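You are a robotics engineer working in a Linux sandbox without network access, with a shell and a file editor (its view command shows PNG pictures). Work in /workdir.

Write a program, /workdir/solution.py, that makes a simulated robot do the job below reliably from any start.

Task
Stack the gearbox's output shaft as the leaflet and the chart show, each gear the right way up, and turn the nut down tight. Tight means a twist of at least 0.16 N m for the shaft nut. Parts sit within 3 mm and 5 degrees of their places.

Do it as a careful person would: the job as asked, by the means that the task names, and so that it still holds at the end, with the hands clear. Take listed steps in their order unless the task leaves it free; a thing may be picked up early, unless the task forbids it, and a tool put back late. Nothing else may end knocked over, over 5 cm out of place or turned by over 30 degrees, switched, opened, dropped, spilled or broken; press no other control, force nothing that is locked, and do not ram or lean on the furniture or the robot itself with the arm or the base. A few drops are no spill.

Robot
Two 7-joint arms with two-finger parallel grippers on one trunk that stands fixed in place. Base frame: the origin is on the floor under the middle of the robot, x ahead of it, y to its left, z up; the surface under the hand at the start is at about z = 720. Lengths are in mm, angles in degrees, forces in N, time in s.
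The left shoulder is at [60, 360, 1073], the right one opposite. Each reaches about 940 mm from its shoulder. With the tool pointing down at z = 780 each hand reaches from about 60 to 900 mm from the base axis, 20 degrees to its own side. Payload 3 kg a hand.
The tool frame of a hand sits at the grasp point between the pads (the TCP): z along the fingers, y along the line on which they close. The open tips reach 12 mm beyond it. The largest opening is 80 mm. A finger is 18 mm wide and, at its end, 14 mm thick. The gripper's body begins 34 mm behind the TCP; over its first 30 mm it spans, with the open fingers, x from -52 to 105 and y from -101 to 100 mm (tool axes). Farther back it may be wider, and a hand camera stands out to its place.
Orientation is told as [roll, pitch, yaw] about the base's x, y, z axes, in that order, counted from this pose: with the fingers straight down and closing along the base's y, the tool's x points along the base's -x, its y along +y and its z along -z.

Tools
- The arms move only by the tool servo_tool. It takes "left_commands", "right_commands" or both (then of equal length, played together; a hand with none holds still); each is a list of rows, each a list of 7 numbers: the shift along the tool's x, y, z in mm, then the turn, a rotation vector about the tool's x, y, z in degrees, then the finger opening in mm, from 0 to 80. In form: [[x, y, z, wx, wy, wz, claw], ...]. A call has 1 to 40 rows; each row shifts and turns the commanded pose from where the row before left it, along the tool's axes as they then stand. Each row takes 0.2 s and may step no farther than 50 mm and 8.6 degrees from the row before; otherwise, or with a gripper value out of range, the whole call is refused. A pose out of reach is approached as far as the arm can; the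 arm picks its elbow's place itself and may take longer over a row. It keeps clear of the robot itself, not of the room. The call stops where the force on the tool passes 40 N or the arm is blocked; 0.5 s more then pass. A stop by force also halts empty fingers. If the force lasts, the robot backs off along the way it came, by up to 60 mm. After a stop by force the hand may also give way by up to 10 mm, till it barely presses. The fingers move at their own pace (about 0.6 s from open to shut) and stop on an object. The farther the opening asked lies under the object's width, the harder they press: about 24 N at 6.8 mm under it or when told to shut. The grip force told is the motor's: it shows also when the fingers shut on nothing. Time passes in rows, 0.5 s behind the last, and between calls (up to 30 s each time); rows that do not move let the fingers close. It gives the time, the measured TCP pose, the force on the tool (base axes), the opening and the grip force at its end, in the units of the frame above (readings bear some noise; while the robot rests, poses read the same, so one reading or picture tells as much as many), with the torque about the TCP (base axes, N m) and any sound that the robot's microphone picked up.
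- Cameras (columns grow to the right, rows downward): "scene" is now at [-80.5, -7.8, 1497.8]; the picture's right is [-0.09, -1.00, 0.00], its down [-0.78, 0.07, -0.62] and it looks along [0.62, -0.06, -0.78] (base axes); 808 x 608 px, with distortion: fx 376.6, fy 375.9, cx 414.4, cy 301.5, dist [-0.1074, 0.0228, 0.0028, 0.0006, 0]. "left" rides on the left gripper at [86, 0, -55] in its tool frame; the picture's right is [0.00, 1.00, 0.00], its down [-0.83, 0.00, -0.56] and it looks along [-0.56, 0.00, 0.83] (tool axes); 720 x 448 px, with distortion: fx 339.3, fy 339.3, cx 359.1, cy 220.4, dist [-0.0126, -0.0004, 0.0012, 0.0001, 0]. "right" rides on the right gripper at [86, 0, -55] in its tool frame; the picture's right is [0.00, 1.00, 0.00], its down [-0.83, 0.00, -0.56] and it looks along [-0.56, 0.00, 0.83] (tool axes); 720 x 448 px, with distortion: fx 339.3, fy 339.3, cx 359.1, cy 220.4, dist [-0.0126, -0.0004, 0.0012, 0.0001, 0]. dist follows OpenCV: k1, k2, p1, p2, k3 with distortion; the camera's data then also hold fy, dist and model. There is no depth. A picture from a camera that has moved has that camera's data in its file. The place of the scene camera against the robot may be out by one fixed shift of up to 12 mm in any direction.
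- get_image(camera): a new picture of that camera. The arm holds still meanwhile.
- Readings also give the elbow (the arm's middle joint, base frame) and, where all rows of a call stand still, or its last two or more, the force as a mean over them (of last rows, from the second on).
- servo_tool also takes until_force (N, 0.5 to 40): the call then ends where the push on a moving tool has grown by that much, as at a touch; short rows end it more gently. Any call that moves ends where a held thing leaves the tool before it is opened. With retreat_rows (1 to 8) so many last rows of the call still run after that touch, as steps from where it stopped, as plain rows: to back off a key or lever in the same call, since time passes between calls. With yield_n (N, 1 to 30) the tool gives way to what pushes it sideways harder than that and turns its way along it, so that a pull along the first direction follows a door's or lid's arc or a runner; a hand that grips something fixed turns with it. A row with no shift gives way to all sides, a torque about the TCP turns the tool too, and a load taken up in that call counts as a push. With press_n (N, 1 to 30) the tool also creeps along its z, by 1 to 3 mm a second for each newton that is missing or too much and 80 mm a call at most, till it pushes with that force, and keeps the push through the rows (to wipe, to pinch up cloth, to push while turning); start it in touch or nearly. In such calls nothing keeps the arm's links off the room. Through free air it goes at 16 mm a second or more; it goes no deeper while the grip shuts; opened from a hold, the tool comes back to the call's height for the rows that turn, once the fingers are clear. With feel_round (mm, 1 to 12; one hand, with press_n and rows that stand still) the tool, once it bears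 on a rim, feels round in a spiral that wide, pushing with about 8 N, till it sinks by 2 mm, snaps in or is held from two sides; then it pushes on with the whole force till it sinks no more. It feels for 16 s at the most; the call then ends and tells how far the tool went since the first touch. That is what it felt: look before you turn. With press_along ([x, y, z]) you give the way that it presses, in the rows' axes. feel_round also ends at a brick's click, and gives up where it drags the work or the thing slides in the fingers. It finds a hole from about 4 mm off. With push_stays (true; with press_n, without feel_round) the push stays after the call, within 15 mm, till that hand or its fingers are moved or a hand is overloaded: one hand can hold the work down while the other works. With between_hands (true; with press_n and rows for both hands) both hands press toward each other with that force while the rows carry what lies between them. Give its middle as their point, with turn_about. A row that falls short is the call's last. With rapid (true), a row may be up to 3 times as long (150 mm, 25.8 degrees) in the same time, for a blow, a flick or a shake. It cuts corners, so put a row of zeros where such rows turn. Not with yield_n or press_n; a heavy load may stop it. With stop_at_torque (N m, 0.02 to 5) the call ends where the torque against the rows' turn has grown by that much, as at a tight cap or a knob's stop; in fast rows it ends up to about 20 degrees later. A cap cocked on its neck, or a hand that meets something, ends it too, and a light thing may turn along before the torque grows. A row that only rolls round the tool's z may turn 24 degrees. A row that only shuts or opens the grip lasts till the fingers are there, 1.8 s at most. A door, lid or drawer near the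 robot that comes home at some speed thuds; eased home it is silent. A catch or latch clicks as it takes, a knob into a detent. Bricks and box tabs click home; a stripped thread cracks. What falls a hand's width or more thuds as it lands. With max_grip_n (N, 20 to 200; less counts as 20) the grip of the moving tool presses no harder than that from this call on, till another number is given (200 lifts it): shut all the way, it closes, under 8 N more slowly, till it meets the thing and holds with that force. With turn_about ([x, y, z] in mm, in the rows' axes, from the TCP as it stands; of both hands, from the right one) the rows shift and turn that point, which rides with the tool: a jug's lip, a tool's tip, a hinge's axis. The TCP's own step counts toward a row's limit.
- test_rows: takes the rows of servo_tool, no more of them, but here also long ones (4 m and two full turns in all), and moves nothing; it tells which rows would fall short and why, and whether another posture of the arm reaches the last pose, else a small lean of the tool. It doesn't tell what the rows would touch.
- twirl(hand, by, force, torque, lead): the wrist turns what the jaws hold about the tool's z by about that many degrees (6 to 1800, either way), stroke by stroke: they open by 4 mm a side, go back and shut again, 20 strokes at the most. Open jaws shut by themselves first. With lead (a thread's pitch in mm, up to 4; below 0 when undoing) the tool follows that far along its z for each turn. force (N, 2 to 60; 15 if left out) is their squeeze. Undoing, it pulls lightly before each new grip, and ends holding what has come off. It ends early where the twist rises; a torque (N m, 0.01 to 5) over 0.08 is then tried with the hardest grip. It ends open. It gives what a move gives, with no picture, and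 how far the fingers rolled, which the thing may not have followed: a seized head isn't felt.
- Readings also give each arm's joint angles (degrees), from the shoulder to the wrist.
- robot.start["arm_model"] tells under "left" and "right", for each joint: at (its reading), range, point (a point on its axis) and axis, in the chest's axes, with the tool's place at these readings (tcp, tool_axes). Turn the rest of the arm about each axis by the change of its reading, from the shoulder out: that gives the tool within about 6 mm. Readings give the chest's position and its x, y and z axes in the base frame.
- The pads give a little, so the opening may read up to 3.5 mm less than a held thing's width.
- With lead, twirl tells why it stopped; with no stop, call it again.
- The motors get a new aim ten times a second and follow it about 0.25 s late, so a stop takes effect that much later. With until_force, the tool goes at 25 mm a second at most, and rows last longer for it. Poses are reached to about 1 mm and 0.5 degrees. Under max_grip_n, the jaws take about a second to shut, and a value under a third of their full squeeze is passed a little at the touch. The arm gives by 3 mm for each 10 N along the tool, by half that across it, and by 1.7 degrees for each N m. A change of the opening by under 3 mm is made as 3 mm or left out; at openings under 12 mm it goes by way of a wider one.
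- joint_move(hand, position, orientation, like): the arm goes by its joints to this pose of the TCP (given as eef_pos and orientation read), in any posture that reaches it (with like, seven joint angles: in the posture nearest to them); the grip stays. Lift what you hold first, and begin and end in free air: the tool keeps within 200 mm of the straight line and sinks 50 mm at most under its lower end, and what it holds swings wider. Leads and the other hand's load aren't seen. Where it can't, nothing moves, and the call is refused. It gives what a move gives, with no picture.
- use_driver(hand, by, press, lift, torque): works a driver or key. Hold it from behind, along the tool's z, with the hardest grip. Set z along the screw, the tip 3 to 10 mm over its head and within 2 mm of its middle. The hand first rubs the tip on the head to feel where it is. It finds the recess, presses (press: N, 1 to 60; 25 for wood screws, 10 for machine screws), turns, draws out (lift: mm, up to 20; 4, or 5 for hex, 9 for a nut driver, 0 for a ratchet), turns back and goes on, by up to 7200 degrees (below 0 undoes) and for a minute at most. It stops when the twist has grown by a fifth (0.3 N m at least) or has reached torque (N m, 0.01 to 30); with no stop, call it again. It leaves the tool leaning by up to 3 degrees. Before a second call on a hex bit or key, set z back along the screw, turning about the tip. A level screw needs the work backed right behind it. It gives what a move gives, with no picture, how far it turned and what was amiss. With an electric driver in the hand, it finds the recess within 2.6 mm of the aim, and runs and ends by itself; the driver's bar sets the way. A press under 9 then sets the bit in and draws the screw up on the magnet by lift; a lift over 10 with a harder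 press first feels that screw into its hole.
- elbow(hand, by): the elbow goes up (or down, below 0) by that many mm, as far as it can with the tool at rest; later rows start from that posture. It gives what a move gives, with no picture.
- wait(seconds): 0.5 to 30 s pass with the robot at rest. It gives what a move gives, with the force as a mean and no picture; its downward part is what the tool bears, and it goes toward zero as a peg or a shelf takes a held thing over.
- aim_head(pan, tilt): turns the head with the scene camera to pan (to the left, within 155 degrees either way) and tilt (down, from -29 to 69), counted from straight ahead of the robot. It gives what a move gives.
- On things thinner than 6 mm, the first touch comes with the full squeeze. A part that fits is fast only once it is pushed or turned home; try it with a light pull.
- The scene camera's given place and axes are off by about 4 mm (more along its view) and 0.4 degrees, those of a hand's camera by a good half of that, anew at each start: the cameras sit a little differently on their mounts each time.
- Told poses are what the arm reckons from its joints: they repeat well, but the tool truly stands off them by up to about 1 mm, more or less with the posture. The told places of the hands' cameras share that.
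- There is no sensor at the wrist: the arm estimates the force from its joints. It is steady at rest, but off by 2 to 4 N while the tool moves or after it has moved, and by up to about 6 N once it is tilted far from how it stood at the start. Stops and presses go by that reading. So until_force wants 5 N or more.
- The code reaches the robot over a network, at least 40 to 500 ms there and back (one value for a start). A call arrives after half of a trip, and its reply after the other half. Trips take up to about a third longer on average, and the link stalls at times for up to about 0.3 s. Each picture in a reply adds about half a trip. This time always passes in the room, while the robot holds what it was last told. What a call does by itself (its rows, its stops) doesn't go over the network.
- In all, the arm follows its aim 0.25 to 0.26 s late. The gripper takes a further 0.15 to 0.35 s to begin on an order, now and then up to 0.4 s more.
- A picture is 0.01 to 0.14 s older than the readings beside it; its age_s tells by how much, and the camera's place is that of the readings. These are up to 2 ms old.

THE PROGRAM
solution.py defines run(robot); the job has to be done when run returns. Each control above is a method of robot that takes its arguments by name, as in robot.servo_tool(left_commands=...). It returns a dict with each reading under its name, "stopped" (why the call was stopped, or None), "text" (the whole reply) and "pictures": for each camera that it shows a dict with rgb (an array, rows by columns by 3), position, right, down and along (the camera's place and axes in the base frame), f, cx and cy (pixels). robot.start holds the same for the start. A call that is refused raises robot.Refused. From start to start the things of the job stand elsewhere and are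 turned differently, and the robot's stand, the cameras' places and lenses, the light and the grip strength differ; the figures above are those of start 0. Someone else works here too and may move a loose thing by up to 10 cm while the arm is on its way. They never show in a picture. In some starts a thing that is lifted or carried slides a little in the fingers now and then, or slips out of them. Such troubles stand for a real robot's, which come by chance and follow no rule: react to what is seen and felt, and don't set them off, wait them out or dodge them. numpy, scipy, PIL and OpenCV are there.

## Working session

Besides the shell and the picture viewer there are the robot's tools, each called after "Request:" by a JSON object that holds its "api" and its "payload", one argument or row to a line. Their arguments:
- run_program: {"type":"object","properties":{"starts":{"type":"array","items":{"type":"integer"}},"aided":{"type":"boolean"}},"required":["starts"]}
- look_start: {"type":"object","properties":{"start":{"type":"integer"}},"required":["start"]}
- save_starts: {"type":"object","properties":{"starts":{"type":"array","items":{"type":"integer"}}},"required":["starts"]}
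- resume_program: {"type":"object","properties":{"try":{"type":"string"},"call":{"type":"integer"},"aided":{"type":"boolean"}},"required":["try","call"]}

Start 0 reads:
time: 0.0
left_eef_pos: [649.3, 110.8, 1174.1]
left_orientation: [0.0, 0.0, 0.0]
left_force: [0.0, 0.0, 0.0]
left_moment: [0.0, 0.0, 0.0]
left_opening: 80.1
left_grasp_force: 0.1
left_joint angles: [18.8, 14.7, 4.8, 84.1, -1.2, 81.3, 23.7]
left_elbow: [209.1, 302.1, 1358.1]
right_eef_pos: [506.2, -339.3, 1168.6]
right_orientation: [0.1, -0.1, 0.0]
right_force: [0.0, 0.0, 0.0]
right_moment: [0.0, 0.0, 0.0]
right_opening: 80.1
right_grasp_force: 0.1
right_joint angles: [2.3, -20.6, 0.2, 125.9, 0.2, 74.6, 2.5]
right_elbow: [25.9, -360.8, 1398.0]
chest position: [-0.1, -0.2, 1073.0]
chest axes: [[1.0, 0.0, 0.0], [0.0, 1.0, 0.0], [0.0, 0.0, 1.0]]
head pan, tilt: [-5.3, 51.5]
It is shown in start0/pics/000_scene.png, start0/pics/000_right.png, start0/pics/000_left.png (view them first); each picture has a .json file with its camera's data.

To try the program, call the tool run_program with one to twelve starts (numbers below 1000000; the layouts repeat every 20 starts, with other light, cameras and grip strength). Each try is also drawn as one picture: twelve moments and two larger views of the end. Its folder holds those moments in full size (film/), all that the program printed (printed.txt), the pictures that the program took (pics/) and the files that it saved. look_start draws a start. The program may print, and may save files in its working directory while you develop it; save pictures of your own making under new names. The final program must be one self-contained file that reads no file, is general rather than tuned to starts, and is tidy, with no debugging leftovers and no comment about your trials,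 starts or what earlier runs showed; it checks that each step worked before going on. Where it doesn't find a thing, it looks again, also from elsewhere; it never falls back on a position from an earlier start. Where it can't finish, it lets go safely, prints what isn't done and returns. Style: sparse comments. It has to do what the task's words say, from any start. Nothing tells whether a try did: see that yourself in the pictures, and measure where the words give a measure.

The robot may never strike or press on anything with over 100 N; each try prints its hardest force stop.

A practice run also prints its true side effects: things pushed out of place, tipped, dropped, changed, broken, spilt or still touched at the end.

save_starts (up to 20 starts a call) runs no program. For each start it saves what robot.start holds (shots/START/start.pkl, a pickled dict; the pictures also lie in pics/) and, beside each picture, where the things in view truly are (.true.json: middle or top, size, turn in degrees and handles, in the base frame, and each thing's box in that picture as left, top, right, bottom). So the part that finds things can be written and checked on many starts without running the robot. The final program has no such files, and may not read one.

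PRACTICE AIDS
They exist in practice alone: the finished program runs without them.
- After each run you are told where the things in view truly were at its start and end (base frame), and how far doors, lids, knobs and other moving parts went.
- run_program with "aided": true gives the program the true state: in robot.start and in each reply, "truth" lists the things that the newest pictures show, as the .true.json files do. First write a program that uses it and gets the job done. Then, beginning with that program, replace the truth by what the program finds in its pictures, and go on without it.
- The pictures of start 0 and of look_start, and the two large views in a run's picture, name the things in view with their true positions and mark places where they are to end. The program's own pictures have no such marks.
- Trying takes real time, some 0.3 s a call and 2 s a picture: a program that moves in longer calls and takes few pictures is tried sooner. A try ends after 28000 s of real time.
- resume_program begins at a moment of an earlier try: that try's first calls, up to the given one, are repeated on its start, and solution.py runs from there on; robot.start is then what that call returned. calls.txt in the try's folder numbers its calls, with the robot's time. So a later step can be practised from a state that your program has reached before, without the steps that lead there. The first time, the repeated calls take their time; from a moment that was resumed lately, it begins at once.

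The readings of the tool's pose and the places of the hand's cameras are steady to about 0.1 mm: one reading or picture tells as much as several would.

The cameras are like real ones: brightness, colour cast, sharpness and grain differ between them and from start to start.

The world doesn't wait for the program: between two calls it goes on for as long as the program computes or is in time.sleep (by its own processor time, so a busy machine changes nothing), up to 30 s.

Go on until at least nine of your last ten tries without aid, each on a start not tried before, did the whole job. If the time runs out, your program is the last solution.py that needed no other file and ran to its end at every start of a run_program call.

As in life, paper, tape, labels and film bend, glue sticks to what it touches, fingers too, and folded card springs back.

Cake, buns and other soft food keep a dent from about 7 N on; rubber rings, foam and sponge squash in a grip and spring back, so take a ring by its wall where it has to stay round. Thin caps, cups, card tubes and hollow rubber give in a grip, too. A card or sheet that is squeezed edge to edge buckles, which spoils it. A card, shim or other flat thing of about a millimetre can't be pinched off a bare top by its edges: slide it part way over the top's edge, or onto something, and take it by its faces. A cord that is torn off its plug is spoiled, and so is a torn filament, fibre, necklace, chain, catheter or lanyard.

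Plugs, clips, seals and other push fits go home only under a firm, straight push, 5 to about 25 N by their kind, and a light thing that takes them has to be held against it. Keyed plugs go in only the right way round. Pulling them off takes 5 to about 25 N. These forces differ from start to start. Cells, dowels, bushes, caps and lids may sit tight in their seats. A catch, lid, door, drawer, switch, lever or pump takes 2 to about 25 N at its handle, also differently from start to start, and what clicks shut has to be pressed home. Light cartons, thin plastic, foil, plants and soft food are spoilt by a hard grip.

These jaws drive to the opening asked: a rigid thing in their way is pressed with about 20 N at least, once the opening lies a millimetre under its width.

```bash
cd /workdir; ls -laR . | head -50; cat start0/pics/*.json; nproc; free -g; python3 -c "import cv2, scipy, numpy; print(cv2.__version__, scipy.__version__, numpy.__version__)"
```

```text
.:
total 16
drwxr-xr-x  4 agent agent 4096 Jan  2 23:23 .
drwxr-xr-x 22 root  root  4096 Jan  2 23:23 ..
drwxr-xr-x  2 agent agent 4096 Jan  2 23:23 pics
drwxr-xr-x  3 agent agent 4096 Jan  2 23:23 start0

./pics:
total 8
drwxr-xr-x 2 agent agent 4096 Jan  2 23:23 .
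drwxr-xr-x 4 agent agent 4096 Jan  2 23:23 ..

./start0:
total 12
drwxr-xr-x 3 agent agent 4096 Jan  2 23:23 .
drwxr-xr-x 4 agent agent 4096 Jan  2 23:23 ..
drwxr-xr-x 2 agent agent 4096 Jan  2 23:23 pics

./start0/pics:
total 1720
drwxr-xr-x 2 agent agent   4096 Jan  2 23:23 .
drwxr-xr-x 3 agent agent   4096 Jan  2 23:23 ..
-rw-r--r-- 1 agent agent    274 Jan  1  1970 000_left.json
-rw-r--r-- 1 agent agent 524494 Jan  1  1970 000_left.png
-rw-r--r-- 1 agent agent    274 Jan  1  1970 000_right.json
-rw-r--r-- 1 agent agent 444160 Jan  1  1970 000_right.png
-rw-r--r-- 1 agent agent    274 Jan  1  1970 000_scene.json
-rw-r--r-- 1 agent agent 762546 Jan  1  1970 000_scene.png
{"position": [564.0, 112.0, 1228.8], "right": [-0.0002, 1.0, -0.0013], "down": [0.8265, 0.0009, 0.5628], "along": [0.5628, -0.0009, -0.8265], "f": 339.3, "cx": 359.1, "cy": 220.4, "fy": 339.3, "dist": [-0.0126, -0.0004, 0.0012, 0.0001, 0], "model": "radial", "age_s": 0.046}{"position": [420.3, -338.7, 1222.6], "right": [-0.0003, 1.0, 0.0007], "down": [0.8261, -0.0001, 0.5636], "along": [0.5636, 0.0008, -0.8261], "f": 339.3, "cx": 359.1, "cy": 220.4, "fy": 339.3, "dist": [-0.0126, -0.0004, 0.0012, 0.0001, 0], "model": "radial", "age_s": 0.028}{"position": [-80.5, -7.8, 1497.8], "right": [-0.0925, -0.9957, 0.0], "down": [-0.7787, 0.0724, -0.6232], "along": [0.6205, -0.0577, -0.7821], "f": 376.6, "cx": 414.4, "cy": 301.5, "fy": 375.9, "dist": [-0.1074, 0.0228, 0.0028, 0.0006, 0], "model": "radial", "age_s": 0.051}2
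               total        used        free      shared  buff/cache   available
Mem:               3           0           3           0           0           3
Swap:              0           0           0
4.12.0 1.16.1 2.3.5
```

View /workdir/start0/pics/000_scene.png

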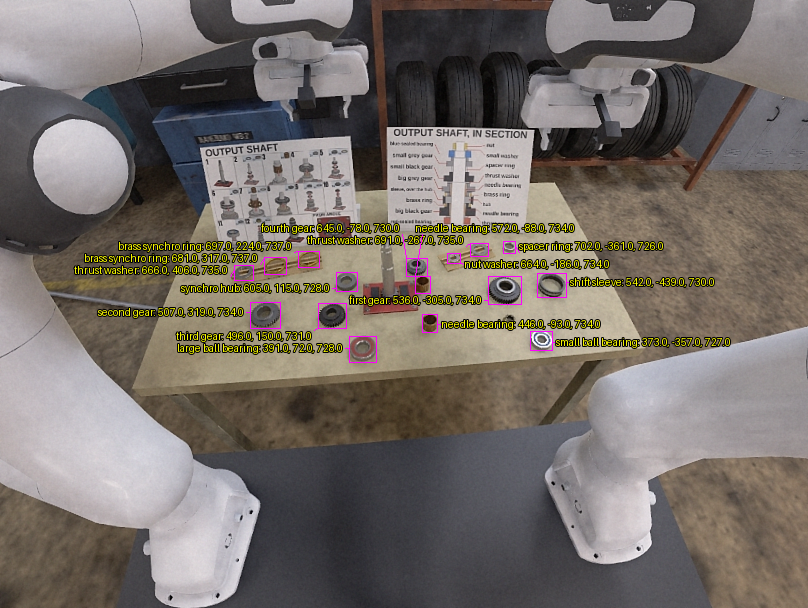

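View /workdir/start0/pics/000_right.png

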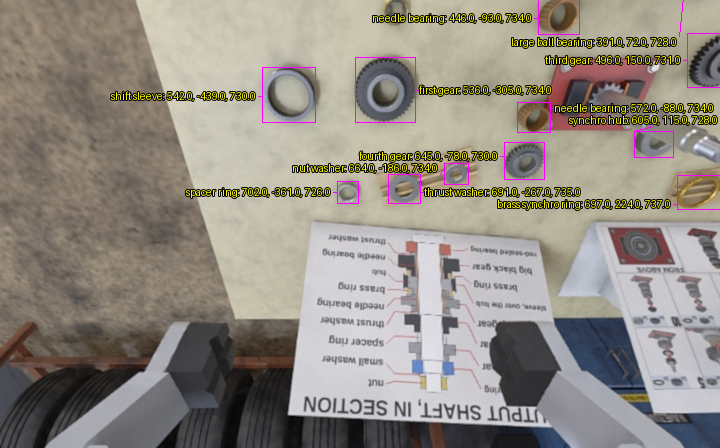

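View /workdir/start0/pics/000_left.png

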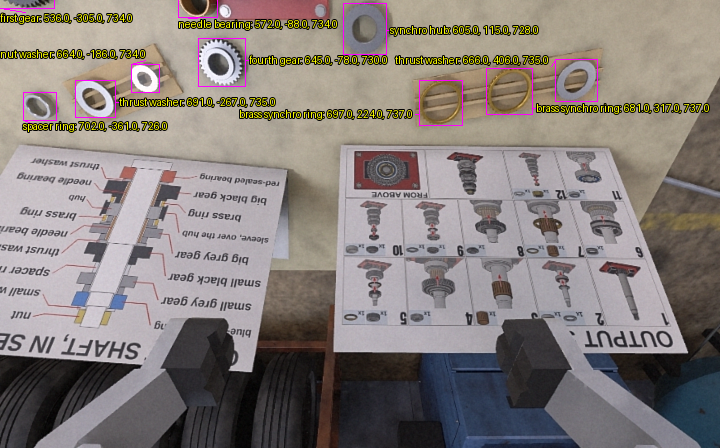

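Request:
{"api": "save_starts", "payload": {
  "starts": [0,1,2,3,4,5,6,7,8,9,10,11,12,13,14,15,16,17,18,19]
}}

```text
shots/0: start.pkl, pics/000_scene.true.json, pics/000_right.true.json, pics/000_left.true.json
shots/1: start.pkl, pics/000_scene.true.json, pics/000_right.true.json, pics/000_left.true.json
shots/2: start.pkl, pics/000_scene.true.json, pics/000_right.true.json, pics/000_left.true.json
shots/3: start.pkl, pics/000_scene.true.json, pics/000_right.true.json, pics/000_left.true.json
shots/4: start.pkl, pics/000_scene.true.json, pics/000_right.true.json, pics/000_left.true.json
shots/5: start.pkl, pics/000_scene.true.json, pics/000_right.true.json, pics/000_left.true.json
shots/6: start.pkl, pics/000_scene.true.json, pics/000_right.true.json, pics/000_left.true.json
shots/7: start.pkl, pics/000_scene.true.json, pics/000_right.true.json, pics/000_left.true.json
shots/8: start.pkl, pics/000_scene.true.json, pics/000_right.true.json, pics/000_left.true.json
shots/9: start.pkl, pics/000_scene.true.json, pics/000_right.true.json, pics/000_left.true.json
shots/10: start.pkl, pics/000_scene.true.json, pics/000_right.true.json, pics/000_left.true.json
shots/11: start.pkl, pics/000_scene.true.json, pics/000_right.true.json, pics/000_left.true.json
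shots/12: start.pkl, pics/000_scene.true.json, pics/000_right.true.json, pics/000_left.true.json
shots/13: start.pkl, pics/000_scene.true.json, pics/000_right.true.json, pics/000_left.true.json
shots/14: start.pkl, pics/000_scene.true.json, pics/000_right.true.json, pics/000_left.true.json
shots/15: start.pkl, pics/000_scene.true.json, pics/000_right.true.json, pics/000_left.true.json
shots/16: start.pkl, pics/000_scene.true.json, pics/000_right.true.json, pics/000_left.true.json
shots/17: start.pkl, pics/000_scene.true.json, pics/000_right.true.json, pics/000_left.true.json
shots/18: start.pkl, pics/000_scene.true.json, pics/000_right.true.json, pics/000_left.true.json
shots/19: start.pkl, pics/000_scene.true.json, pics/000_right.true.json, pics/000_left.true.json
```

```bash
cd /workdir; ls shots/0 shots/0/pics; cat shots/0/pics/000_scene.true.json; echo; python3 -c "
import pickle
d=pickle.load(open('shots/0/start.pkl','rb'))
for k,v in d.items():
    if k=='pictures':
        for c,p in v.items(): print(c,{kk:(vv if kk!='rgb' else vv.shape) for kk,vv in p.items()})
    else: print(k,':',v)
"; pip list 2>/dev/null; which gcc g++ cc
```

```text
shots/0:
pics
start.pkl

shots/0/pics:
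000_left.json
000_left.png
000_left.true.json
000_right.json
000_right.png
000_right.true.json
000_scene.json
000_scene.png
000_scene.true.json
{"time_s": 0.0, "things": [{"name": "large ball bearing", "centre": [391.0, 72.0, 728.0], "size": [62.0, 62.0, 16.0], "yaw": -147.0, "tilt": 0, "foot_top_z": [720.0, 736.0], "box": [349, 336, 376, 362]}, {"name": "thrust washer", "centre": [691.0, -267.0, 735.0], "size": [52.0, 52.0, 4.0], "yaw": -72.0, "tilt": 0, "foot_top_z": [733.0, 737.0], "box": [470, 243, 488, 256]}, {"name": "needle bearing", "centre": [446.0, -93.0, 734.0], "size": [36.0, 36.0, 29.0], "yaw": 102.0, "tilt": 0, "foot_top_z": [720.0, 749.0], "box": [422, 314, 437, 332]}, {"name": "first gear", "centre": [536.0, -305.0, 734.0], "size": [83.0, 83.0, 29.0], "yaw": -171.0, "tilt": 0, "foot_top_z": [720.0, 749.0], "box": [488, 276, 521, 304]}, {"name": "brass synchro ring", "centre": [697.0, 224.0, 737.0], "size": [59.0, 59.0, 7.0], "yaw": -80.0, "tilt": 0, "foot_top_z": [733.0, 740.0], "box": [298, 251, 319, 267]}, {"name": "synchro hub", "centre": [605.0, 115.0, 728.0], "size": [56.0, 56.0, 16.0], "yaw": 155.0, "tilt": 0, "foot_top_z": [720.0, 736.0], "box": [336, 272, 357, 291]}, {"name": "shift sleeve", "centre": [542.0, -439.0, 730.0], "size": [70.0, 70.0, 20.0], "yaw": 165.0, "tilt": 0, "foot_top_z": [720.0, 740.0], "box": [537, 273, 566, 297]}, {"name": "brass synchro ring", "centre": [681.0, 317.0, 737.0], "size": [59.0, 59.0, 7.0], "yaw": -80.0, "tilt": 0, "foot_top_z": [733.0, 740.0], "box": [264, 257, 286, 274]}, {"name": "needle bearing", "centre": [572.0, -88.0, 734.0], "size": [36.0, 36.0, 29.0], "yaw": -71.0, "tilt": 0, "foot_top_z": [720.0, 749.0], "box": [415, 276, 430, 293]}, {"name": "second gear", "centre": [507.0, 319.0, 734.0], "size": [75.0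, 75.0, 29.0], "yaw": -106.0, "tilt": 0, "foot_top_z": [720.0, 749.0], "box": [250, 302, 280, 328]}, {"name": "thrust washer", "centre": [666.0, 406.0, 735.0], "size": [52.0, 52.0, 4.0], "yaw": -80.0, "tilt": 0, "foot_top_z": [733.0, 737.0], "box": [234, 265, 253, 280]}, {"name": "third gear", "centre": [496.0, 150.0, 731.0], "size": [67.0, 67.0, 21.0], "yaw": -14.0, "tilt": 0, "foot_top_z": [720.0, 741.0], "box": [318, 303, 346, 328]}, {"name": "spacer ring", "centre": [702.0, -361.0, 726.0], "size": [36.0, 36.0, 12.0], "yaw": 92.0, "tilt": 0, "foot_top_z": [720.0, 732.0], "box": [503, 241, 515, 253]}, {"name": "fourth gear", "centre": [645.0, -78.0, 730.0], "size": [57.0, 57.0, 20.0], "yaw": -106.0, "tilt": 0, "foot_top_z": [720.0, 740.0], "box": [406, 258, 427, 276]}, {"name": "small ball bearing", "centre": [373.0, -357.0, 727.0], "size": [50.0, 50.0, 14.0], "yaw": 100.0, "tilt": 0, "foot_top_z": [720.0, 734.0], "box": [530, 331, 552, 350]}, {"name": "nut washer", "centre": [664.0, -186.0, 734.0], "size": [36.0, 36.0, 3.0], "yaw": -72.0, "tilt": 0, "foot_top_z": [733.0, 736.0], "box": [447, 253, 460, 263]}]}
stopped : None
text : time: 0.0
left_eef_pos: [649.3, 110.8, 1174.1]
left_orientation: [0.0, 0.0, 0.0]
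left_force: [0.0, 0.0, 0.0]
left_moment: [0.0, 0.0, 0.0]
left_opening: 80.1
left_grasp_force: 0.1
left_joint angles: [18.8, 14.7, 4.8, 84.1, -1.2, 81.3, 23.7]
left_elbow: [209.1, 302.1, 1358.1]
right_eef_pos: [506.2, -339.3, 1168.6]
right_orientation: [0.1, -0.1, 0.0]
right_force: [0.0, 0.0, 0.0]
right_moment: [0.0, 0.0, 0.0]
right_opening: 80.1
right_grasp_force: 0.1
right_joint angles: [2.3, -20.6, 0.2, 125.9, 0.2, 74.6, 2.5]
right_elbow: [25.9, -360.8, 1398.0]
chest position: [-0.1, -0.2, 1073.0]
chest axes: [[1.0, 0.0, 0.0], [0.0, 1.0, 0.0], [0.0, 0.0, 1.0]]
head pan, tilt: [-5.3, 51.5]
time : 0.0
left_eef_pos : [649.3, 110.8, 1174.1]
left_orientation : [0.0, 0.0, 0.0]
left_force : [0.0, 0.0, 0.0]
left_moment : [0.0, 0.0, 0.0]
left_opening : 80.1
left_grasp_force : 0.1
left_joint angles : [18.8, 14.7, 4.8, 84.1, -1.2, 81.3, 23.7]
left_elbow : [209.1, 302.1, 1358.1]
right_eef_pos : [506.2, -339.3, 1168.6]
right_orientation : [0.1, -0.1, 0.0]
right_force : [0.0, 0.0, 0.0]
right_moment : [0.0, 0.0, 0.0]
right_opening : 80.1
right_grasp_force : 0.1
right_joint angles : [2.3, -20.6, 0.2, 125.9, 0.2, 74.6, 2.5]
right_elbow : [25.9, -360.8, 1398.0]
chest position : [-0.1, -0.2, 1073.0]
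chest axes : [[1.0, 0.0, 0.0], [0.0, 1.0, 0.0], [0.0, 0.0, 1.0]]
head pan, tilt : [-5.3, 51.5]
scene {'position': array([ -80.5,   -7.8, 1497.8]), 'right': array([-0.0925, -0.9957,  0.    ]), 'down': array([-0.7787,  0.0724, -0.6232]), 'along': array([ 0.6205, -0.0577, -0.7821]), 'f': 376.6, 'cx': 414.4, 'cy': 301.5, 'fy': 375.9, 'dist': array([-0.1074,  0.0228,  0.0028,  0.0006,  0.    ]), 'model': 'radial', 'age_s': 0.051, 'rgb': (608, 808, 3)}
right {'position': array([ 420.3, -338.7, 1222.6]), 'right': array([-3.e-04,  1.e+00,  7.e-04]), 'down': array([ 8.261e-01, -1.000e-04,  5.636e-01]), 'along': array([ 5.636e-01,  8.000e-04, -8.261e-01]), 'f': 339.3, 'cx': 359.1, 'cy': 220.4, 'fy': 339.3, 'dist': array([-0.0126, -0.0004,  0.0012,  0.0001,  0.    ]), 'model': 'radial', 'age_s': 0.028, 'rgb': (448, 720, 3)}
left {'position': array([ 564. ,  112. , 1228.8]), 'right': array([-2.0e-04,  1.0e+00, -1.3e-03]), 'down': array([0.8265, 0.0009, 0.5628]), 'along': array([ 0.5628, -0.0009, -0.8265]), 'f': 339.3, 'cx': 359.1, 'cy': 220.4, 'fy': 339.3, 'dist': array([-0.0126, -0.0004,  0.0012,  0.0001,  0.    ]), 'model': 'radial', 'age_s': 0.046, 'rgb': (448, 720, 3)}
arm_model : {'left': {'at': [18.82, 14.7, 4.81, 84.07, -1.23, 81.28, 23.66], 'range': [[-164.0, 164.0], [-99.0, 99.0], [-164.0, 164.0], [6.0, 174.0], [-164.0, 164.0], [-33.0, 179.0], [-209.0, 119.0]], 'point': [[60.0, 360.0, 0.0], [60.0, 360.0, 0.0], [135.9, 334.1, 305.7], [208.9, 301.9, 284.8], [568.7, 146.2, 308.1], [568.7, 146.2, 308.1], [649.3, 110.8, 201.1]], 'axis': [[0.0, 0.0, -1.0], [0.3226, 0.9465, 0.0], [-0.2402, 0.0819, -0.9673], [0.3983, 0.917, -0.0213], [-0.9053, 0.3967, 0.1516], [0.4014, 0.9159, -0.0001], [0.0, 0.0001, 1.0]], 'slides': [False, False, False, False, False, False, False], 'tcp': [649.3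, 110.8, 101.1], 'tool_axes': [[-1.0, 0.0001, 0.0], [0.0001, 1.0, -0.0001], [0.0, -0.0001, -1.0]]}, 'right': {'at': [2.34, -20.57, 0.23, 125.94, 0.19, 74.56, 2.51], 'range': [[-164.0, 164.0], [-99.0, 99.0], [-164.0, 164.0], [6.0, 174.0], [-164.0, 164.0], [-33.0, 179.0], [-209.0, 119.0]], 'point': [[60.0, -360.0, 0.0], [60.0, -360.0, 0.0], [-50.9, -364.5, 295.9], [26.3, -361.0, 324.8], [418.0, -343.6, 302.6], [418.0, -343.6, 302.6], [506.0, -339.6, 195.6]], 'axis': [[0.0, 0.0, 1.0], [-0.0408, 0.9992, 0.0], [-0.351, -0.0143, 0.9363], [-0.0446, 0.999, -0.0014], [0.9633, 0.0426, -0.2652], [-0.0437, 0.999, 0.0018], [0.001, 0.0019, -1.0]], 'slides': [False, False, False, False, False, False, False], 'tcp': [506.1, -339.4, 95.6], 'tool_axes': [[-1.0, 0.0001, -0.001], [0.0001, 1.0, 0.0019], [0.001, 0.0019, -1.0]]}}which: no gcc in (/usr/local/sbin:/usr/local/bin:/usr/sbin:/usr/bin:/sbin:/bin)
which: no g++ in (/usr/local/sbin:/usr/local/bin:/usr/sbin:/usr/bin:/sbin:/bin)
which: no cc in (/usr/local/sbin:/usr/local/bin:/usr/sbin:/usr/bin:/sbin:/bin)
```

```bash
cd /workdir; python3 -c "
import pickle, json, numpy as np
for s in range(20):
    d=pickle.load(open(f'shots/{s}/start.pkl','rb'))
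    print(s,d['left_eef_pos'],d['right_eef_pos'],d['head pan, tilt'],d['chest position'], d['pictures']['scene']['position'], d['pictures']['scene']['f'],d['pictures']['left']['f'],d['pictures']['right']['f'],d['pictures']['left']['rgb'].shape,d['pictures']['scene']['rgb'].shape)
for s in range(20):
    t=json.load(open(f'shots/{s}/pics/000_scene.true.json'))['things']
    print('---',s,len(t))
    if s<4:
      for x in t: print('  ',x['name'],x['centre'],x['size'],x['yaw'],x['tilt'],x['foot_top_z'], [k for k in x if k not in ('name','centre','size','yaw','tilt','foot_top_z','box')])
    else:
      print([(x['name'],x['size'][0],x['size'][2],x['tilt']) for x in t if 'gear' in x['name'] or x['tilt']])
"; python3 -c "
import pkgutil
print(sorted(m.name for m in pkgutil.iter_modules() if 'site-packages' in str(m.module_finder.path)))"
```

```text
0 [649.3, 110.8, 1174.1] [506.2, -339.3, 1168.6] [-5.3, 51.5] [-0.1, -0.2, 1073.0] [ -80.5   -7.8 1497.8] 376.6 339.3 339.3 (448, 720, 3) (608, 808, 3)
1 [593.3, 243.4, 1196.6] [479.1, -222.8, 1154.2] [12.4, 53.9] [-0.3, 0.0, 1073.0] [ -84.9   17.4 1494.3] 432.9 339.3 339.3 (448, 720, 3) (608, 808, 3)
2 [616.6, 248.1, 1173.5] [509.8, -235.0, 1191.8] [-2.2, 48.6] [0.1, 0.1, 1073.0] [ -77.    -3.3 1502. ] 417.7 339.3 339.3 (448, 720, 3) (608, 808, 3)
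3 [580.3, 168.1, 1200.4] [421.3, -294.7, 1150.7] [-4.2, 48.0] [-0.1, 0.2, 1073.0] [ -76.6   -6.4 1503.1] 458.7 339.3 339.3 (448, 720, 3) (608, 808, 3)
4 [598.9, 194.3, 1207.8] [490.6, -356.3, 1173.6] [2.6, 48.8] [0.0, -0.2, 1073.1] [ -77.2    3.9 1501.8] 468.4 339.3 339.3 (448, 720, 3) (608, 808, 3)
5 [650.6, 186.9, 1215.0] [551.7, -316.6, 1116.1] [-3.6, 55.5] [-0.1, 0.1, 1073.0] [ -85.1   -5.  1492.2] 446.4 339.3 339.3 (448, 720, 3) (608, 808, 3)
6 [569.1, 154.7, 1194.1] [577.5, -274.1, 1184.1] [5.5, 51.3] [0.2, 0.0, 1073.1] [ -80.3    8.  1498. ] 359.1 339.3 339.3 (448, 720, 3) (608, 808, 3)
7 [535.5, 212.0, 1126.9] [455.2, -271.0, 1212.7] [-1.5, 45.7] [-0.1, -0.1, 1073.0] [ -74.1   -2.4 1506.6] 373.3 339.3 339.3 (448, 720, 3) (608, 808, 3)
8 [559.6, 152.9, 1172.0] [624.7, -283.7, 1127.4] [-4.6, 47.3] [-0.2, 0.1, 1073.0] [ -75.9   -7.1 1504. ] 414.0 339.3 339.3 (448, 720, 3) (608, 808, 3)
9 [531.6, 133.8, 1130.1] [573.4, -378.7, 1161.3] [-0.8, 48.1] [-0.1, 0.3, 1073.0] [-7.6500e+01 -1.2000e+00  1.5028e+03] 460.8 339.3 339.3 (448, 720, 3) (608, 808, 3)
10 [494.2, 263.2, 1219.5] [528.9, -226.8, 1171.9] [1.4, 44.7] [-0.0, 0.2, 1073.1] [ -73.1    2.2 1508. ] 472.1 339.3 339.3 (448, 720, 3) (608, 808, 3)
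11 [543.1, 294.4, 1159.5] [651.6, -87.7, 1196.6] [11.5, 52.6] [-0.1, -0.0, 1073.1] [ -83.1   16.4 1496.2] 381.4 339.3 339.3 (448, 720, 3) (608, 808, 3)
12 [630.7, 100.8, 1214.2] [563.0, -360.3, 1191.2] [-4.8, 57.1] [-0.0, 0.0, 1072.9] [ -87.2   -6.5 1490. ] 406.5 339.3 339.3 (448, 720, 3) (608, 808, 3)
13 [512.6, 314.2, 1186.1] [582.3, -158.2, 1162.9] [3.0, 48.5] [0.0, 0.0, 1073.0] [ -77.     4.6 1502.2] 357.7 339.3 339.3 (448, 720, 3) (608, 808, 3)
14 [625.0, 132.4, 1168.0] [503.3, -283.5, 1153.0] [0.8, 52.5] [-0.1, 0.1, 1072.9] [-8.1300e+01  1.1000e+00  1.4963e+03] 468.5 339.3 339.3 (448, 720, 3) (608, 808, 3)
15 [626.4, 154.4, 1146.2] [527.7, -342.0, 1147.2] [0.1, 53.8] [0.1, 0.1, 1073.0] [-8.2900e+01  1.0000e-01  1.4945e+03] 371.8 339.3 339.3 (448, 720, 3) (608, 808, 3)
16 [498.6, 258.1, 1130.5] [495.5, -183.2, 1173.9] [7.5, 50.7] [-0.1, -0.1, 1072.8] [ -80.    11.1 1499. ] 358.9 339.3 339.3 (448, 720, 3) (608, 808, 3)
17 [444.9, 301.5, 1211.2] [634.2, -77.3, 1211.9] [8.6, 48.2] [0.3, 0.2, 1072.9] [ -77.6   13.1 1502.7] 405.6 339.3 339.3 (448, 720, 3) (608, 808, 3)
18 [478.0, 82.8, 1194.7] [506.3, -376.2, 1159.6] [-4.6, 46.4] [-0.1, -0.0, 1073.0] [ -75.    -7.1 1505.5] 424.9 339.3 339.3 (448, 720, 3) (608, 808, 3)
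19 [597.8, 95.0, 1172.0] [457.6, -333.3, 1139.9] [-0.4, 49.3] [-0.1, 0.1, 1072.9] [-7.780e+01 -7.000e-01  1.501e+03] 363.3 339.3 339.3 (448, 720, 3) (608, 808, 3)
--- 0 16
   large ball bearing [391.0, 72.0, 728.0] [62.0, 62.0, 16.0] -147.0 0 [720.0, 736.0] []
   thrust washer [691.0, -267.0, 735.0] [52.0, 52.0, 4.0] -72.0 0 [733.0, 737.0] []
   needle bearing [446.0, -93.0, 734.0] [36.0, 36.0, 29.0] 102.0 0 [720.0, 749.0] []
   first gear [536.0, -305.0, 734.0] [83.0, 83.0, 29.0] -171.0 0 [720.0, 749.0] []
   brass synchro ring [697.0, 224.0, 737.0] [59.0, 59.0, 7.0] -80.0 0 [733.0, 740.0] []
   synchro hub [605.0, 115.0, 728.0] [56.0, 56.0, 16.0] 155.0 0 [720.0, 736.0] []
   shift sleeve [542.0, -439.0, 730.0] [70.0, 70.0, 20.0] 165.0 0 [720.0, 740.0] []
   brass synchro ring [681.0, 317.0, 737.0] [59.0, 59.0, 7.0] -80.0 0 [733.0, 740.0] []
   needle bearing [572.0, -88.0, 734.0] [36.0, 36.0, 29.0] -71.0 0 [720.0, 749.0] []
   second gear [507.0, 319.0, 734.0] [75.0, 75.0, 29.0] -106.0 0 [720.0, 749.0] []
   thrust washer [666.0, 406.0, 735.0] [52.0, 52.0, 4.0] -80.0 0 [733.0, 737.0] []
   third gear [496.0, 150.0, 731.0] [67.0, 67.0, 21.0] -14.0 0 [720.0, 741.0] []
   spacer ring [702.0, -361.0, 726.0] [36.0, 36.0, 12.0] 92.0 0 [720.0, 732.0] []
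   fourth gear [645.0, -78.0, 730.0] [57.0, 57.0, 20.0] -106.0 0 [720.0, 740.0] []
   small ball bearing [373.0, -357.0, 727.0] [50.0, 50.0, 14.0] 100.0 0 [720.0, 734.0] []
   nut washer [664.0, -186.0, 734.0] [36.0, 36.0, 3.0] -72.0 0 [733.0, 736.0] []
--- 1 16
   large ball bearing [385.0, 104.0, 728.0] [62.0, 62.0, 16.0] 55.0 0 [720.0, 736.0] []
   thrust washer [541.0, -53.0, 735.0] [52.0, 52.0, 4.0] -83.0 0 [733.0, 737.0] []
   needle bearing [427.0, 227.0, 734.0] [36.0, 36.0, 29.0] -134.0 0 [720.0, 749.0] []
   first gear [489.0, -167.0, 734.0] [83.0, 83.0, 29.0] -82.0 0 [720.0, 749.0] []
   brass synchro ring [612.0, 359.0, 737.0] [59.0, 59.0, 7.0] -90.0 0 [733.0, 740.0] []
   synchro hub [400.0, 620.0, 728.0] [56.0, 56.0, 16.0] -159.0 0 [720.0, 736.0] []
   shift sleeve [456.0, -293.0, 730.0] [70.0, 70.0, 20.0] -15.0 0 [720.0, 740.0] []
   brass synchro ring [613.0, 454.0, 737.0] [59.0, 59.0, 7.0] -90.0 0 [733.0, 740.0] []
   needle bearing [532.0, 465.0, 734.0] [36.0, 36.0, 29.0] -155.0 0 [720.0, 749.0] []
   second gear [323.0, 401.0, 734.0] [75.0, 75.0, 29.0] 58.0 0 [720.0, 749.0] []
   thrust washer [614.0, 544.0, 735.0] [52.0, 52.0, 4.0] -90.0 0 [733.0, 737.0] []
   third gear [438.0, 367.0, 731.0] [67.0, 67.0, 21.0] 34.0 0 [720.0, 741.0] []
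   spacer ring [335.0, -275.0, 726.0] [36.0, 36.0, 12.0] -175.0 0 [720.0, 732.0] []
   fourth gear [429.0, -49.0, 730.0] [57.0, 57.0, 20.0] -13.0 0 [720.0, 740.0] []
   small ball bearing [332.0, 11.0, 727.0] [50.0, 50.0, 14.0] -91.0 0 [720.0, 734.0] []
   nut washer [531.0, 31.0, 734.0] [36.0, 36.0, 3.0] -83.0 0 [733.0, 736.0] []
--- 2 16
   large ball bearing [464.0, 348.0, 728.0] [62.0, 62.0, 16.0] -120.0 0 [720.0, 736.0] []
   thrust washer [716.0, -168.0, 735.0] [52.0, 52.0, 4.0] -91.0 0 [733.0, 737.0] []
   needle bearing [683.0, 112.0, 734.0] [36.0, 36.0, 29.0] -43.0 0 [720.0, 749.0] []
   first gear [564.0, -311.0, 734.0] [83.0, 83.0, 29.0] 161.0 0 [720.0, 749.0] []
   brass synchro ring [711.0, 254.0, 737.0] [59.0, 59.0, 7.0] -83.0 0 [733.0, 740.0] []
   synchro hub [456.0, -48.0, 728.0] [56.0, 56.0, 16.0] -21.0 0 [720.0, 736.0] []
   shift sleeve [689.0, -395.0, 730.0] [70.0, 70.0, 20.0] 90.0 0 [720.0, 740.0] []
   brass synchro ring [699.0, 348.0, 737.0] [59.0, 59.0, 7.0] -83.0 0 [733.0, 740.0] []
   needle bearing [486.0, 259.0, 734.0] [36.0, 36.0, 29.0] 18.0 0 [720.0, 749.0] []
   second gear [581.0, 242.0, 734.0] [75.0, 75.0, 29.0] -1.0 0 [720.0, 749.0] []
   thrust washer [687.0, 438.0, 735.0] [52.0, 52.0, 4.0] -83.0 0 [733.0, 737.0] []
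   third gear [465.0, 106.0, 731.0] [67.0, 67.0, 21.0] -153.0 0 [720.0, 741.0] []
   spacer ring [464.0, -192.0, 726.0] [36.0, 36.0, 12.0] -96.0 0 [720.0, 732.0] []
   fourth gear [580.0, -113.0, 730.0] [57.0, 57.0, 20.0] -135.0 0 [720.0, 740.0] []
   small ball bearing [436.0, -285.0, 727.0] [50.0, 50.0, 14.0] -63.0 0 [720.0, 734.0] []
   nut washer [718.0, -83.0, 734.0] [36.0, 36.0, 3.0] -91.0 0 [733.0, 736.0] []
--- 3 16
   large ball bearing [509.0, 303.0, 728.0] [62.0, 62.0, 16.0] 50.0 0 [720.0, 736.0] []
   thrust washer [681.0, -334.0, 735.0] [52.0, 52.0, 4.0] -106.0 0 [733.0, 737.0] []
   needle bearing [385.0, -37.0, 734.0] [36.0, 36.0, 29.0] 164.0 0 [720.0, 749.0] []
   first gear [536.0, -328.0, 734.0] [83.0, 83.0, 29.0] -84.0 0 [720.0, 749.0] []
   brass synchro ring [663.0, 177.0, 737.0] [59.0, 59.0, 7.0] -102.0 0 [733.0, 740.0] []
   synchro hub [635.0, -92.0, 728.0] [56.0, 56.0, 16.0] 92.0 0 [720.0, 736.0] []
   shift sleeve [480.0, -497.0, 730.0] [70.0, 70.0, 20.0] -83.0 0 [720.0, 740.0] []
   brass synchro ring [683.0, 269.0, 737.0] [59.0, 59.0, 7.0] -102.0 0 [733.0, 740.0] []
   needle bearing [586.0, 84.0, 734.0] [36.0, 36.0, 29.0] 129.0 0 [720.0, 749.0] []
   second gear [469.0, 184.0, 734.0] [75.0, 75.0, 29.0] 114.0 0 [720.0, 749.0] []
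   thrust washer [702.0, 357.0, 735.0] [52.0, 52.0, 4.0] -102.0 0 [733.0, 737.0] []
   third gear [469.0, 60.0, 731.0] [67.0, 67.0, 21.0] 135.0 0 [720.0, 741.0] []
   spacer ring [555.0, -142.0, 726.0] [36.0, 36.0, 12.0] 51.0 0 [720.0, 732.0] []
   fourth gear [461.0, -175.0, 730.0] [57.0, 57.0, 20.0] 87.0 0 [720.0, 740.0] []
   small ball bearing [368.0, -376.0, 727.0] [50.0, 50.0, 14.0] -62.0 0 [720.0, 734.0] []
   nut washer [705.0, -253.0, 734.0] [36.0, 36.0, 3.0] -106.0 0 [733.0, 736.0] []
--- 4 16
[('first gear', 83.0, 29.0, 0), ('second gear', 75.0, 29.0, 0), ('third gear', 67.0, 21.0, 0), ('fourth gear', 57.0, 20.0, 0)]
--- 5 16
[('first gear', 83.0, 29.0, 0), ('second gear', 75.0, 29.0, 0), ('third gear', 67.0, 21.0, 0), ('fourth gear', 57.0, 20.0, 0)]
--- 6 16
[('first gear', 83.0, 29.0, 0), ('second gear', 75.0, 29.0, 0), ('third gear', 67.0, 21.0, 0), ('fourth gear', 57.0, 20.0, 0)]
--- 7 16
[('first gear', 83.0, 29.0, 0), ('second gear', 75.0, 29.0, 0), ('third gear', 67.0, 21.0, 0), ('fourth gear', 57.0, 20.0, 0)]
--- 8 16
[('first gear', 83.0, 29.0, 0), ('second gear', 75.0, 29.0, 0), ('third gear', 67.0, 21.0, 0), ('fourth gear', 57.0, 20.0, 0)]
--- 9 16
[('first gear', 83.0, 29.0, 0), ('second gear', 75.0, 29.0, 0), ('third gear', 67.0, 21.0, 0), ('fourth gear', 57.0, 20.0, 0)]
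--- 10 16
[('first gear', 83.0, 29.0, 0), ('second gear', 75.0, 29.0, 0), ('third gear', 67.0, 21.0, 0), ('fourth gear', 57.0, 20.0, 0)]
--- 11 16
[('first gear', 83.0, 29.0, 0), ('second gear', 75.0, 29.0, 0), ('third gear', 67.0, 21.0, 0), ('fourth gear', 57.0, 20.0, 0)]
--- 12 16
[('first gear', 83.0, 29.0, 0), ('second gear', 75.0, 29.0, 0), ('third gear', 67.0, 21.0, 0), ('fourth gear', 57.0, 20.0, 0)]
--- 13 16
[('first gear', 83.0, 29.0, 0), ('second gear', 75.0, 29.0, 0), ('third gear', 67.0, 21.0, 0), ('fourth gear', 57.0, 20.0, 0)]
--- 14 16
[('first gear', 83.0, 29.0, 0), ('second gear', 75.0, 29.0, 0), ('third gear', 67.0, 21.0, 0), ('fourth gear', 57.0, 20.0, 0)]
--- 15 16
[('first gear', 83.0, 29.0, 0), ('second gear', 75.0, 29.0, 0), ('third gear', 67.0, 21.0, 0), ('fourth gear', 57.0, 20.0, 0)]
--- 16 16
[('first gear', 83.0, 29.0, 0), ('second gear', 75.0, 29.0, 0), ('third gear', 67.0, 21.0, 0), ('fourth gear', 57.0, 20.0, 0)]
--- 17 16
[('first gear', 83.0, 29.0, 0), ('second gear', 75.0, 29.0, 0), ('third gear', 67.0, 21.0, 0), ('fourth gear', 57.0, 20.0, 0)]
--- 18 16
[('first gear', 83.0, 29.0, 0), ('second gear', 75.0, 29.0, 0), ('third gear', 67.0, 21.0, 0), ('fourth gear', 57.0, 20.0, 0)]
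--- 19 16
[('first gear', 83.0, 29.0, 0), ('second gear', 75.0, 29.0, 0), ('third gear', 67.0, 21.0, 0), ('fourth gear', 57.0, 20.0, 0)]
['OpenGL', 'PIL', 'absl', 'etils', 'fsspec', 'glfw', 'importlib_resources', 'mujoco', 'numpy', 'scipy', 'typing_extensions', 'zipp']
```

```bash
cd /workdir; mkdir -p v; python3 -c "
import cv2, numpy as np
ims=[cv2.resize(cv2.imread(f'shots/{s}/pics/000_scene.png')[100:420,100:700],None,fx=1.5,fy=1.5,interpolation=cv2.INTER_CUBIC) for s in range(6)]
cv2.imwrite('v/a.png',np.vstack([np.hstack(ims[i:i+2]) for i in (0,2,4)]))
"
```

```text
(no output)
```

View /workdir/v/a.png

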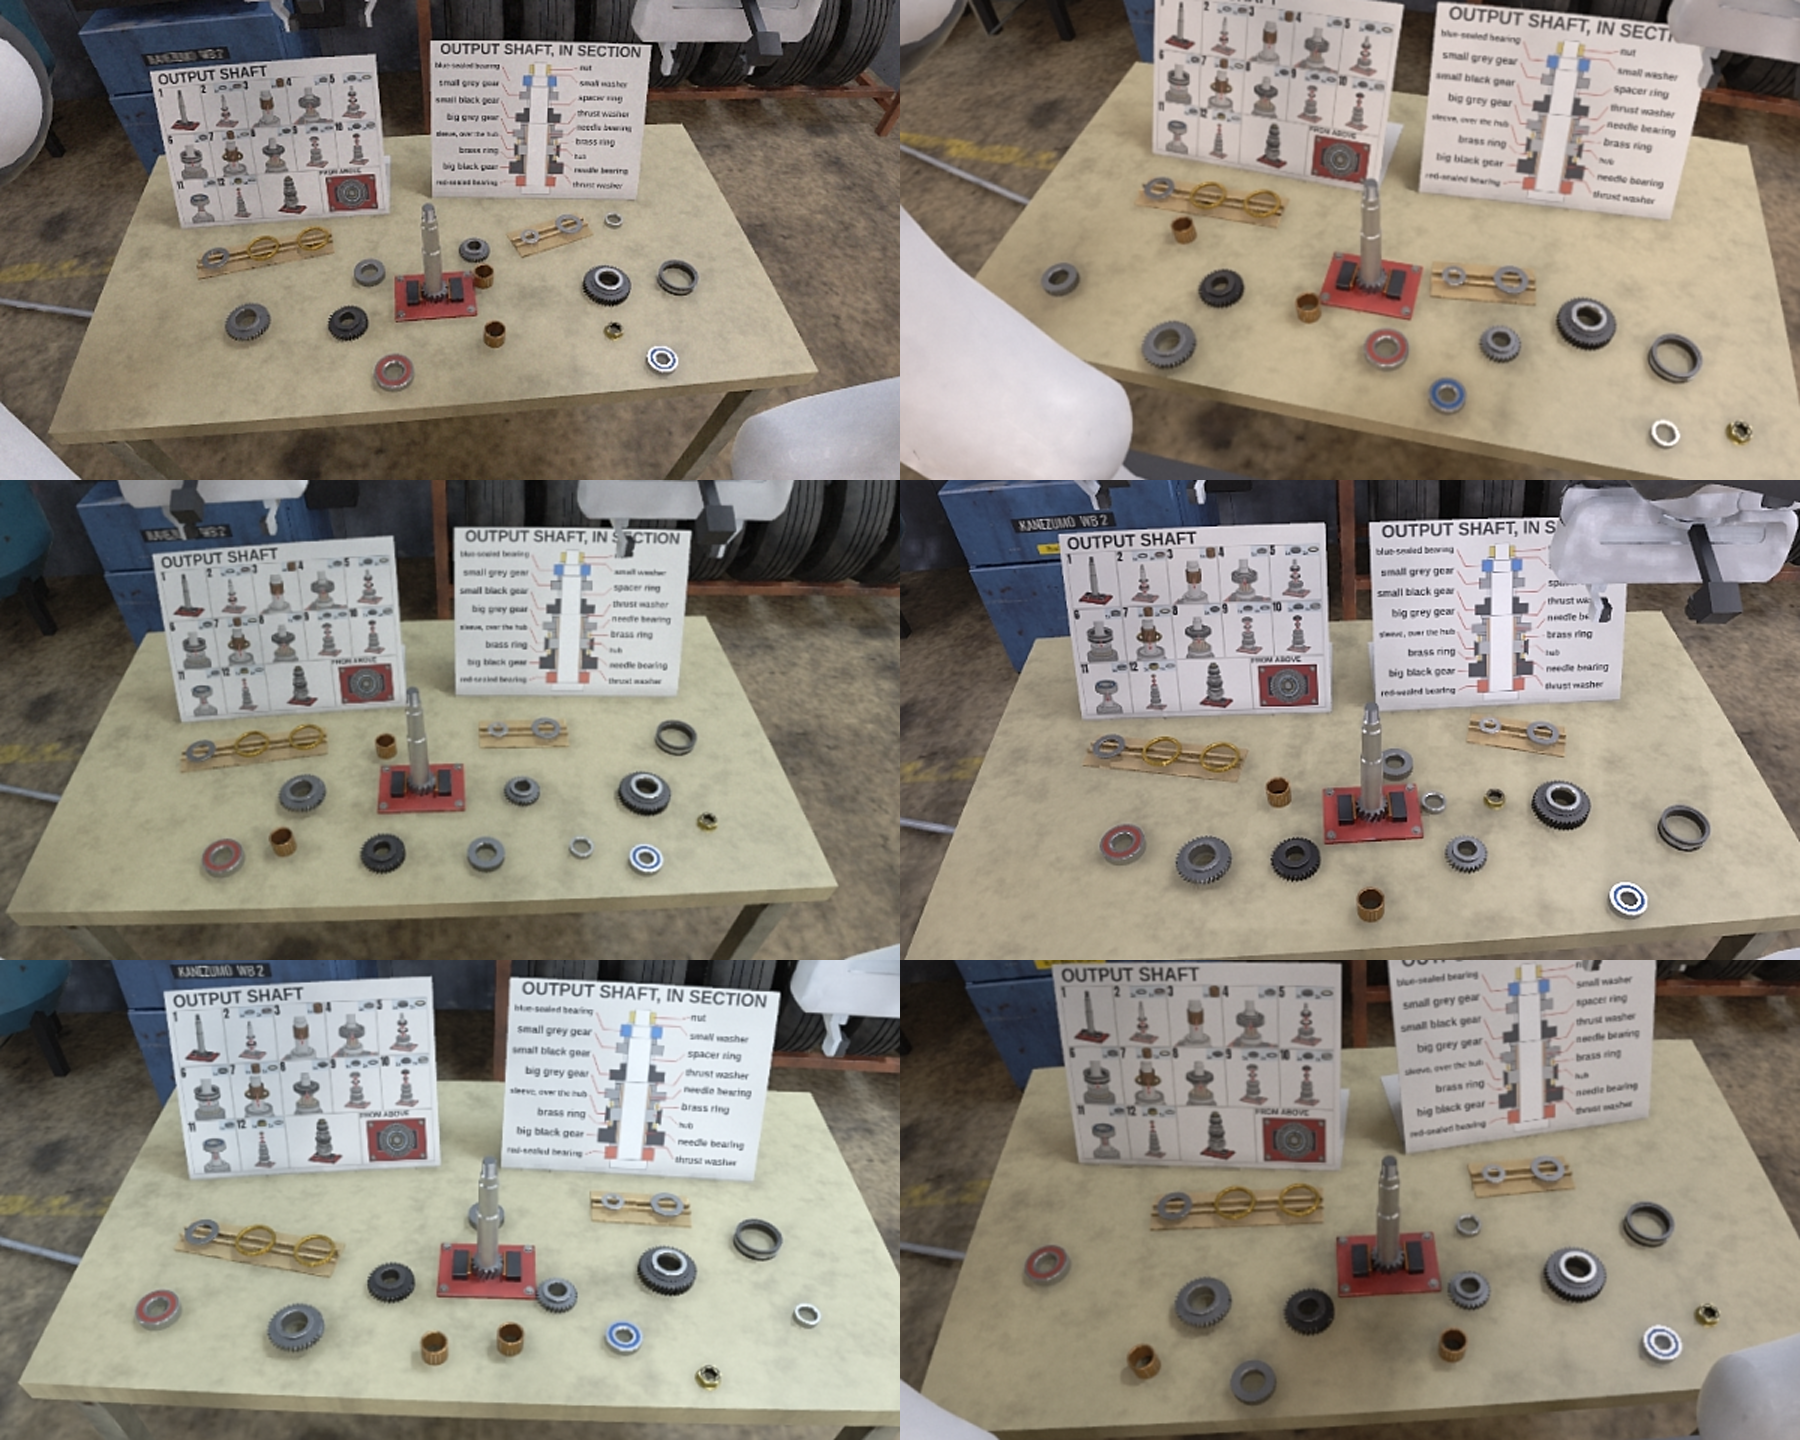

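```bash
cd /workdir; python3 -c "
import cv2, numpy as np
ims=[cv2.imread(f'shots/{s}/pics/000_scene.png')[80:450,100:700] for s in range(6,20)]
ims.append(ims[0]*0)
cv2.imwrite('v/a.png',np.vstack([np.hstack(ims[i:i+3]) for i in (0,3,6,9,12)]))
"
python3 -c "
import json, numpy as np, collections
P=collections.defaultdict(list)
for s in range(20):
    t=json.load(open(f'/workdir/shots/{s}/pics/000_scene.true.json'))['things']
    for i,x in enumerate(t): P[(i,x['name'])].append(x['centre'])
    C=np.array([x['centre'][:2] for x in t]); R=np.array([x['size'][0]/2 for x in t])
    D=np.linalg.norm(C[:,None]-C[None],axis=2)-R[:,None]-R[None]+np.eye(len(t))*1000
    print(s,len(t),D.min().round(), np.sort(D.min(1)).round())
for k,v in P.items(): print(k,np.min(v,0),np.max(v,0))
"
```

```text
0 16 27.0 [ 27.  27.  35.  35.  35.  41.  41.  51.  53.  53.  58.  58.  66.  90.
  98. 105.]
1 16 34.0 [ 34.  34.  35.  36.  41.  41.  49.  49.  51.  51.  54.  54.  58.  69.
  81. 158.]
2 16 35.0 [35. 35. 36. 41. 41. 41. 41. 43. 54. 54. 64. 74. 84. 84. 93. 97.]
3 16 35.0 [ 35.  35.  35.  40.  40.  48.  48.  53.  53.  53.  57.  68.  77.  78.
 102. 105.]
4 16 34.0 [ 34.  34.  37.  41.  41.  59.  59.  59.  64.  65.  67.  73.  86.  90.
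  93. 124.]
5 16 35.0 [ 35.  35.  36.  41.  41.  45.  45.  52.  52.  60.  60.  65.  76.  76.
  79. 140.]
6 16 34.0 [34. 34. 36. 41. 41. 43. 43. 57. 57. 60. 62. 69. 69. 77. 77. 97.]
7 16 33.0 [ 33.  33.  35.  35.  36.  41.  41.  54.  59.  59.  66.  80.  92. 103.
 109. 150.]
8 16 34.0 [ 34.  34.  36.  38.  38.  41.  41.  45.  45.  57.  62.  78.  86.  86.
 110. 121.]
9 16 34.0 [ 34.  34.  37.  37.  37.  41.  41.  45.  53.  53.  55.  68.  76.  77.
  79. 108.]
10 16 35.0 [35. 35. 36. 38. 38. 41. 41. 42. 44. 48. 57. 61. 62. 90. 94. 94.]
11 16 26.0 [26. 26. 35. 35. 36. 36. 41. 41. 48. 50. 52. 58. 69. 75. 77. 79.]
12 16 29.0 [29. 29. 35. 35. 36. 41. 41. 45. 50. 50. 51. 51. 51. 51. 77. 84.]
13 16 20.0 [20. 20. 30. 35. 35. 36. 41. 41. 42. 50. 50. 55. 56. 57. 57. 85.]
14 16 35.0 [ 35.  35.  36.  38.  38.  42.  42.  46.  55.  63.  67.  76.  77.  78.
  81. 100.]
15 16 26.0 [ 26.  26.  31.  31.  35.  35.  35.  36.  41.  42.  50.  50.  67.  73.
 115. 123.]
16 16 34.0 [34. 34. 36. 41. 41. 44. 44. 47. 47. 55. 58. 58. 71. 79. 82. 87.]
17 16 35.0 [ 35.  35.  36.  38.  38.  41.  41.  45.  51.  51.  58.  62.  63.  64.
 130. 130.]
18 16 32.0 [ 32.  32.  34.  35.  35.  36.  36.  39.  41.  41.  43.  59.  77.  79.
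  98. 104.]
19 16 34.0 [ 34.  34.  36.  41.  41.  43.  43.  49.  49.  59.  72.  82.  82.  82.
 104. 109.]
(0, 'large ball bearing') [385. -70. 728.] [702. 549. 728.]
(1, 'thrust washer') [ 541. -345.  735.] [785. -53. 735.]
(2, 'needle bearing') [ 307. -348.  734.] [759. 236. 734.]
(3, 'first gear') [ 407. -345.  734.] [642. -66. 734.]
(4, 'brass synchro ring') [559.  72. 737.] [819. 359. 737.]
(5, 'synchro hub') [ 274. -122.  728.] [754. 620. 728.]
(6, 'shift sleeve') [ 429. -522.  730.] [689.  26. 730.]
(7, 'brass synchro ring') [561. 167. 737.] [799. 454. 737.]
(8, 'needle bearing') [308. -88. 734.] [807. 506. 734.]
(9, 'second gear') [323. 184. 734.] [597. 483. 734.]
(10, 'thrust washer') [562. 257. 735.] [780. 544. 735.]
(11, 'third gear') [373.  42. 731.] [730. 367. 731.]
(12, 'spacer ring') [ 330. -448.  726.] [747. 175. 726.]
(13, 'fourth gear') [ 392. -238.  730.] [741.  69. 730.]
(14, 'small ball bearing') [ 292. -475.  727.] [816. 180. 727.]
(15, 'nut washer') [ 531. -260.  734.] [797.  31. 734.]
```

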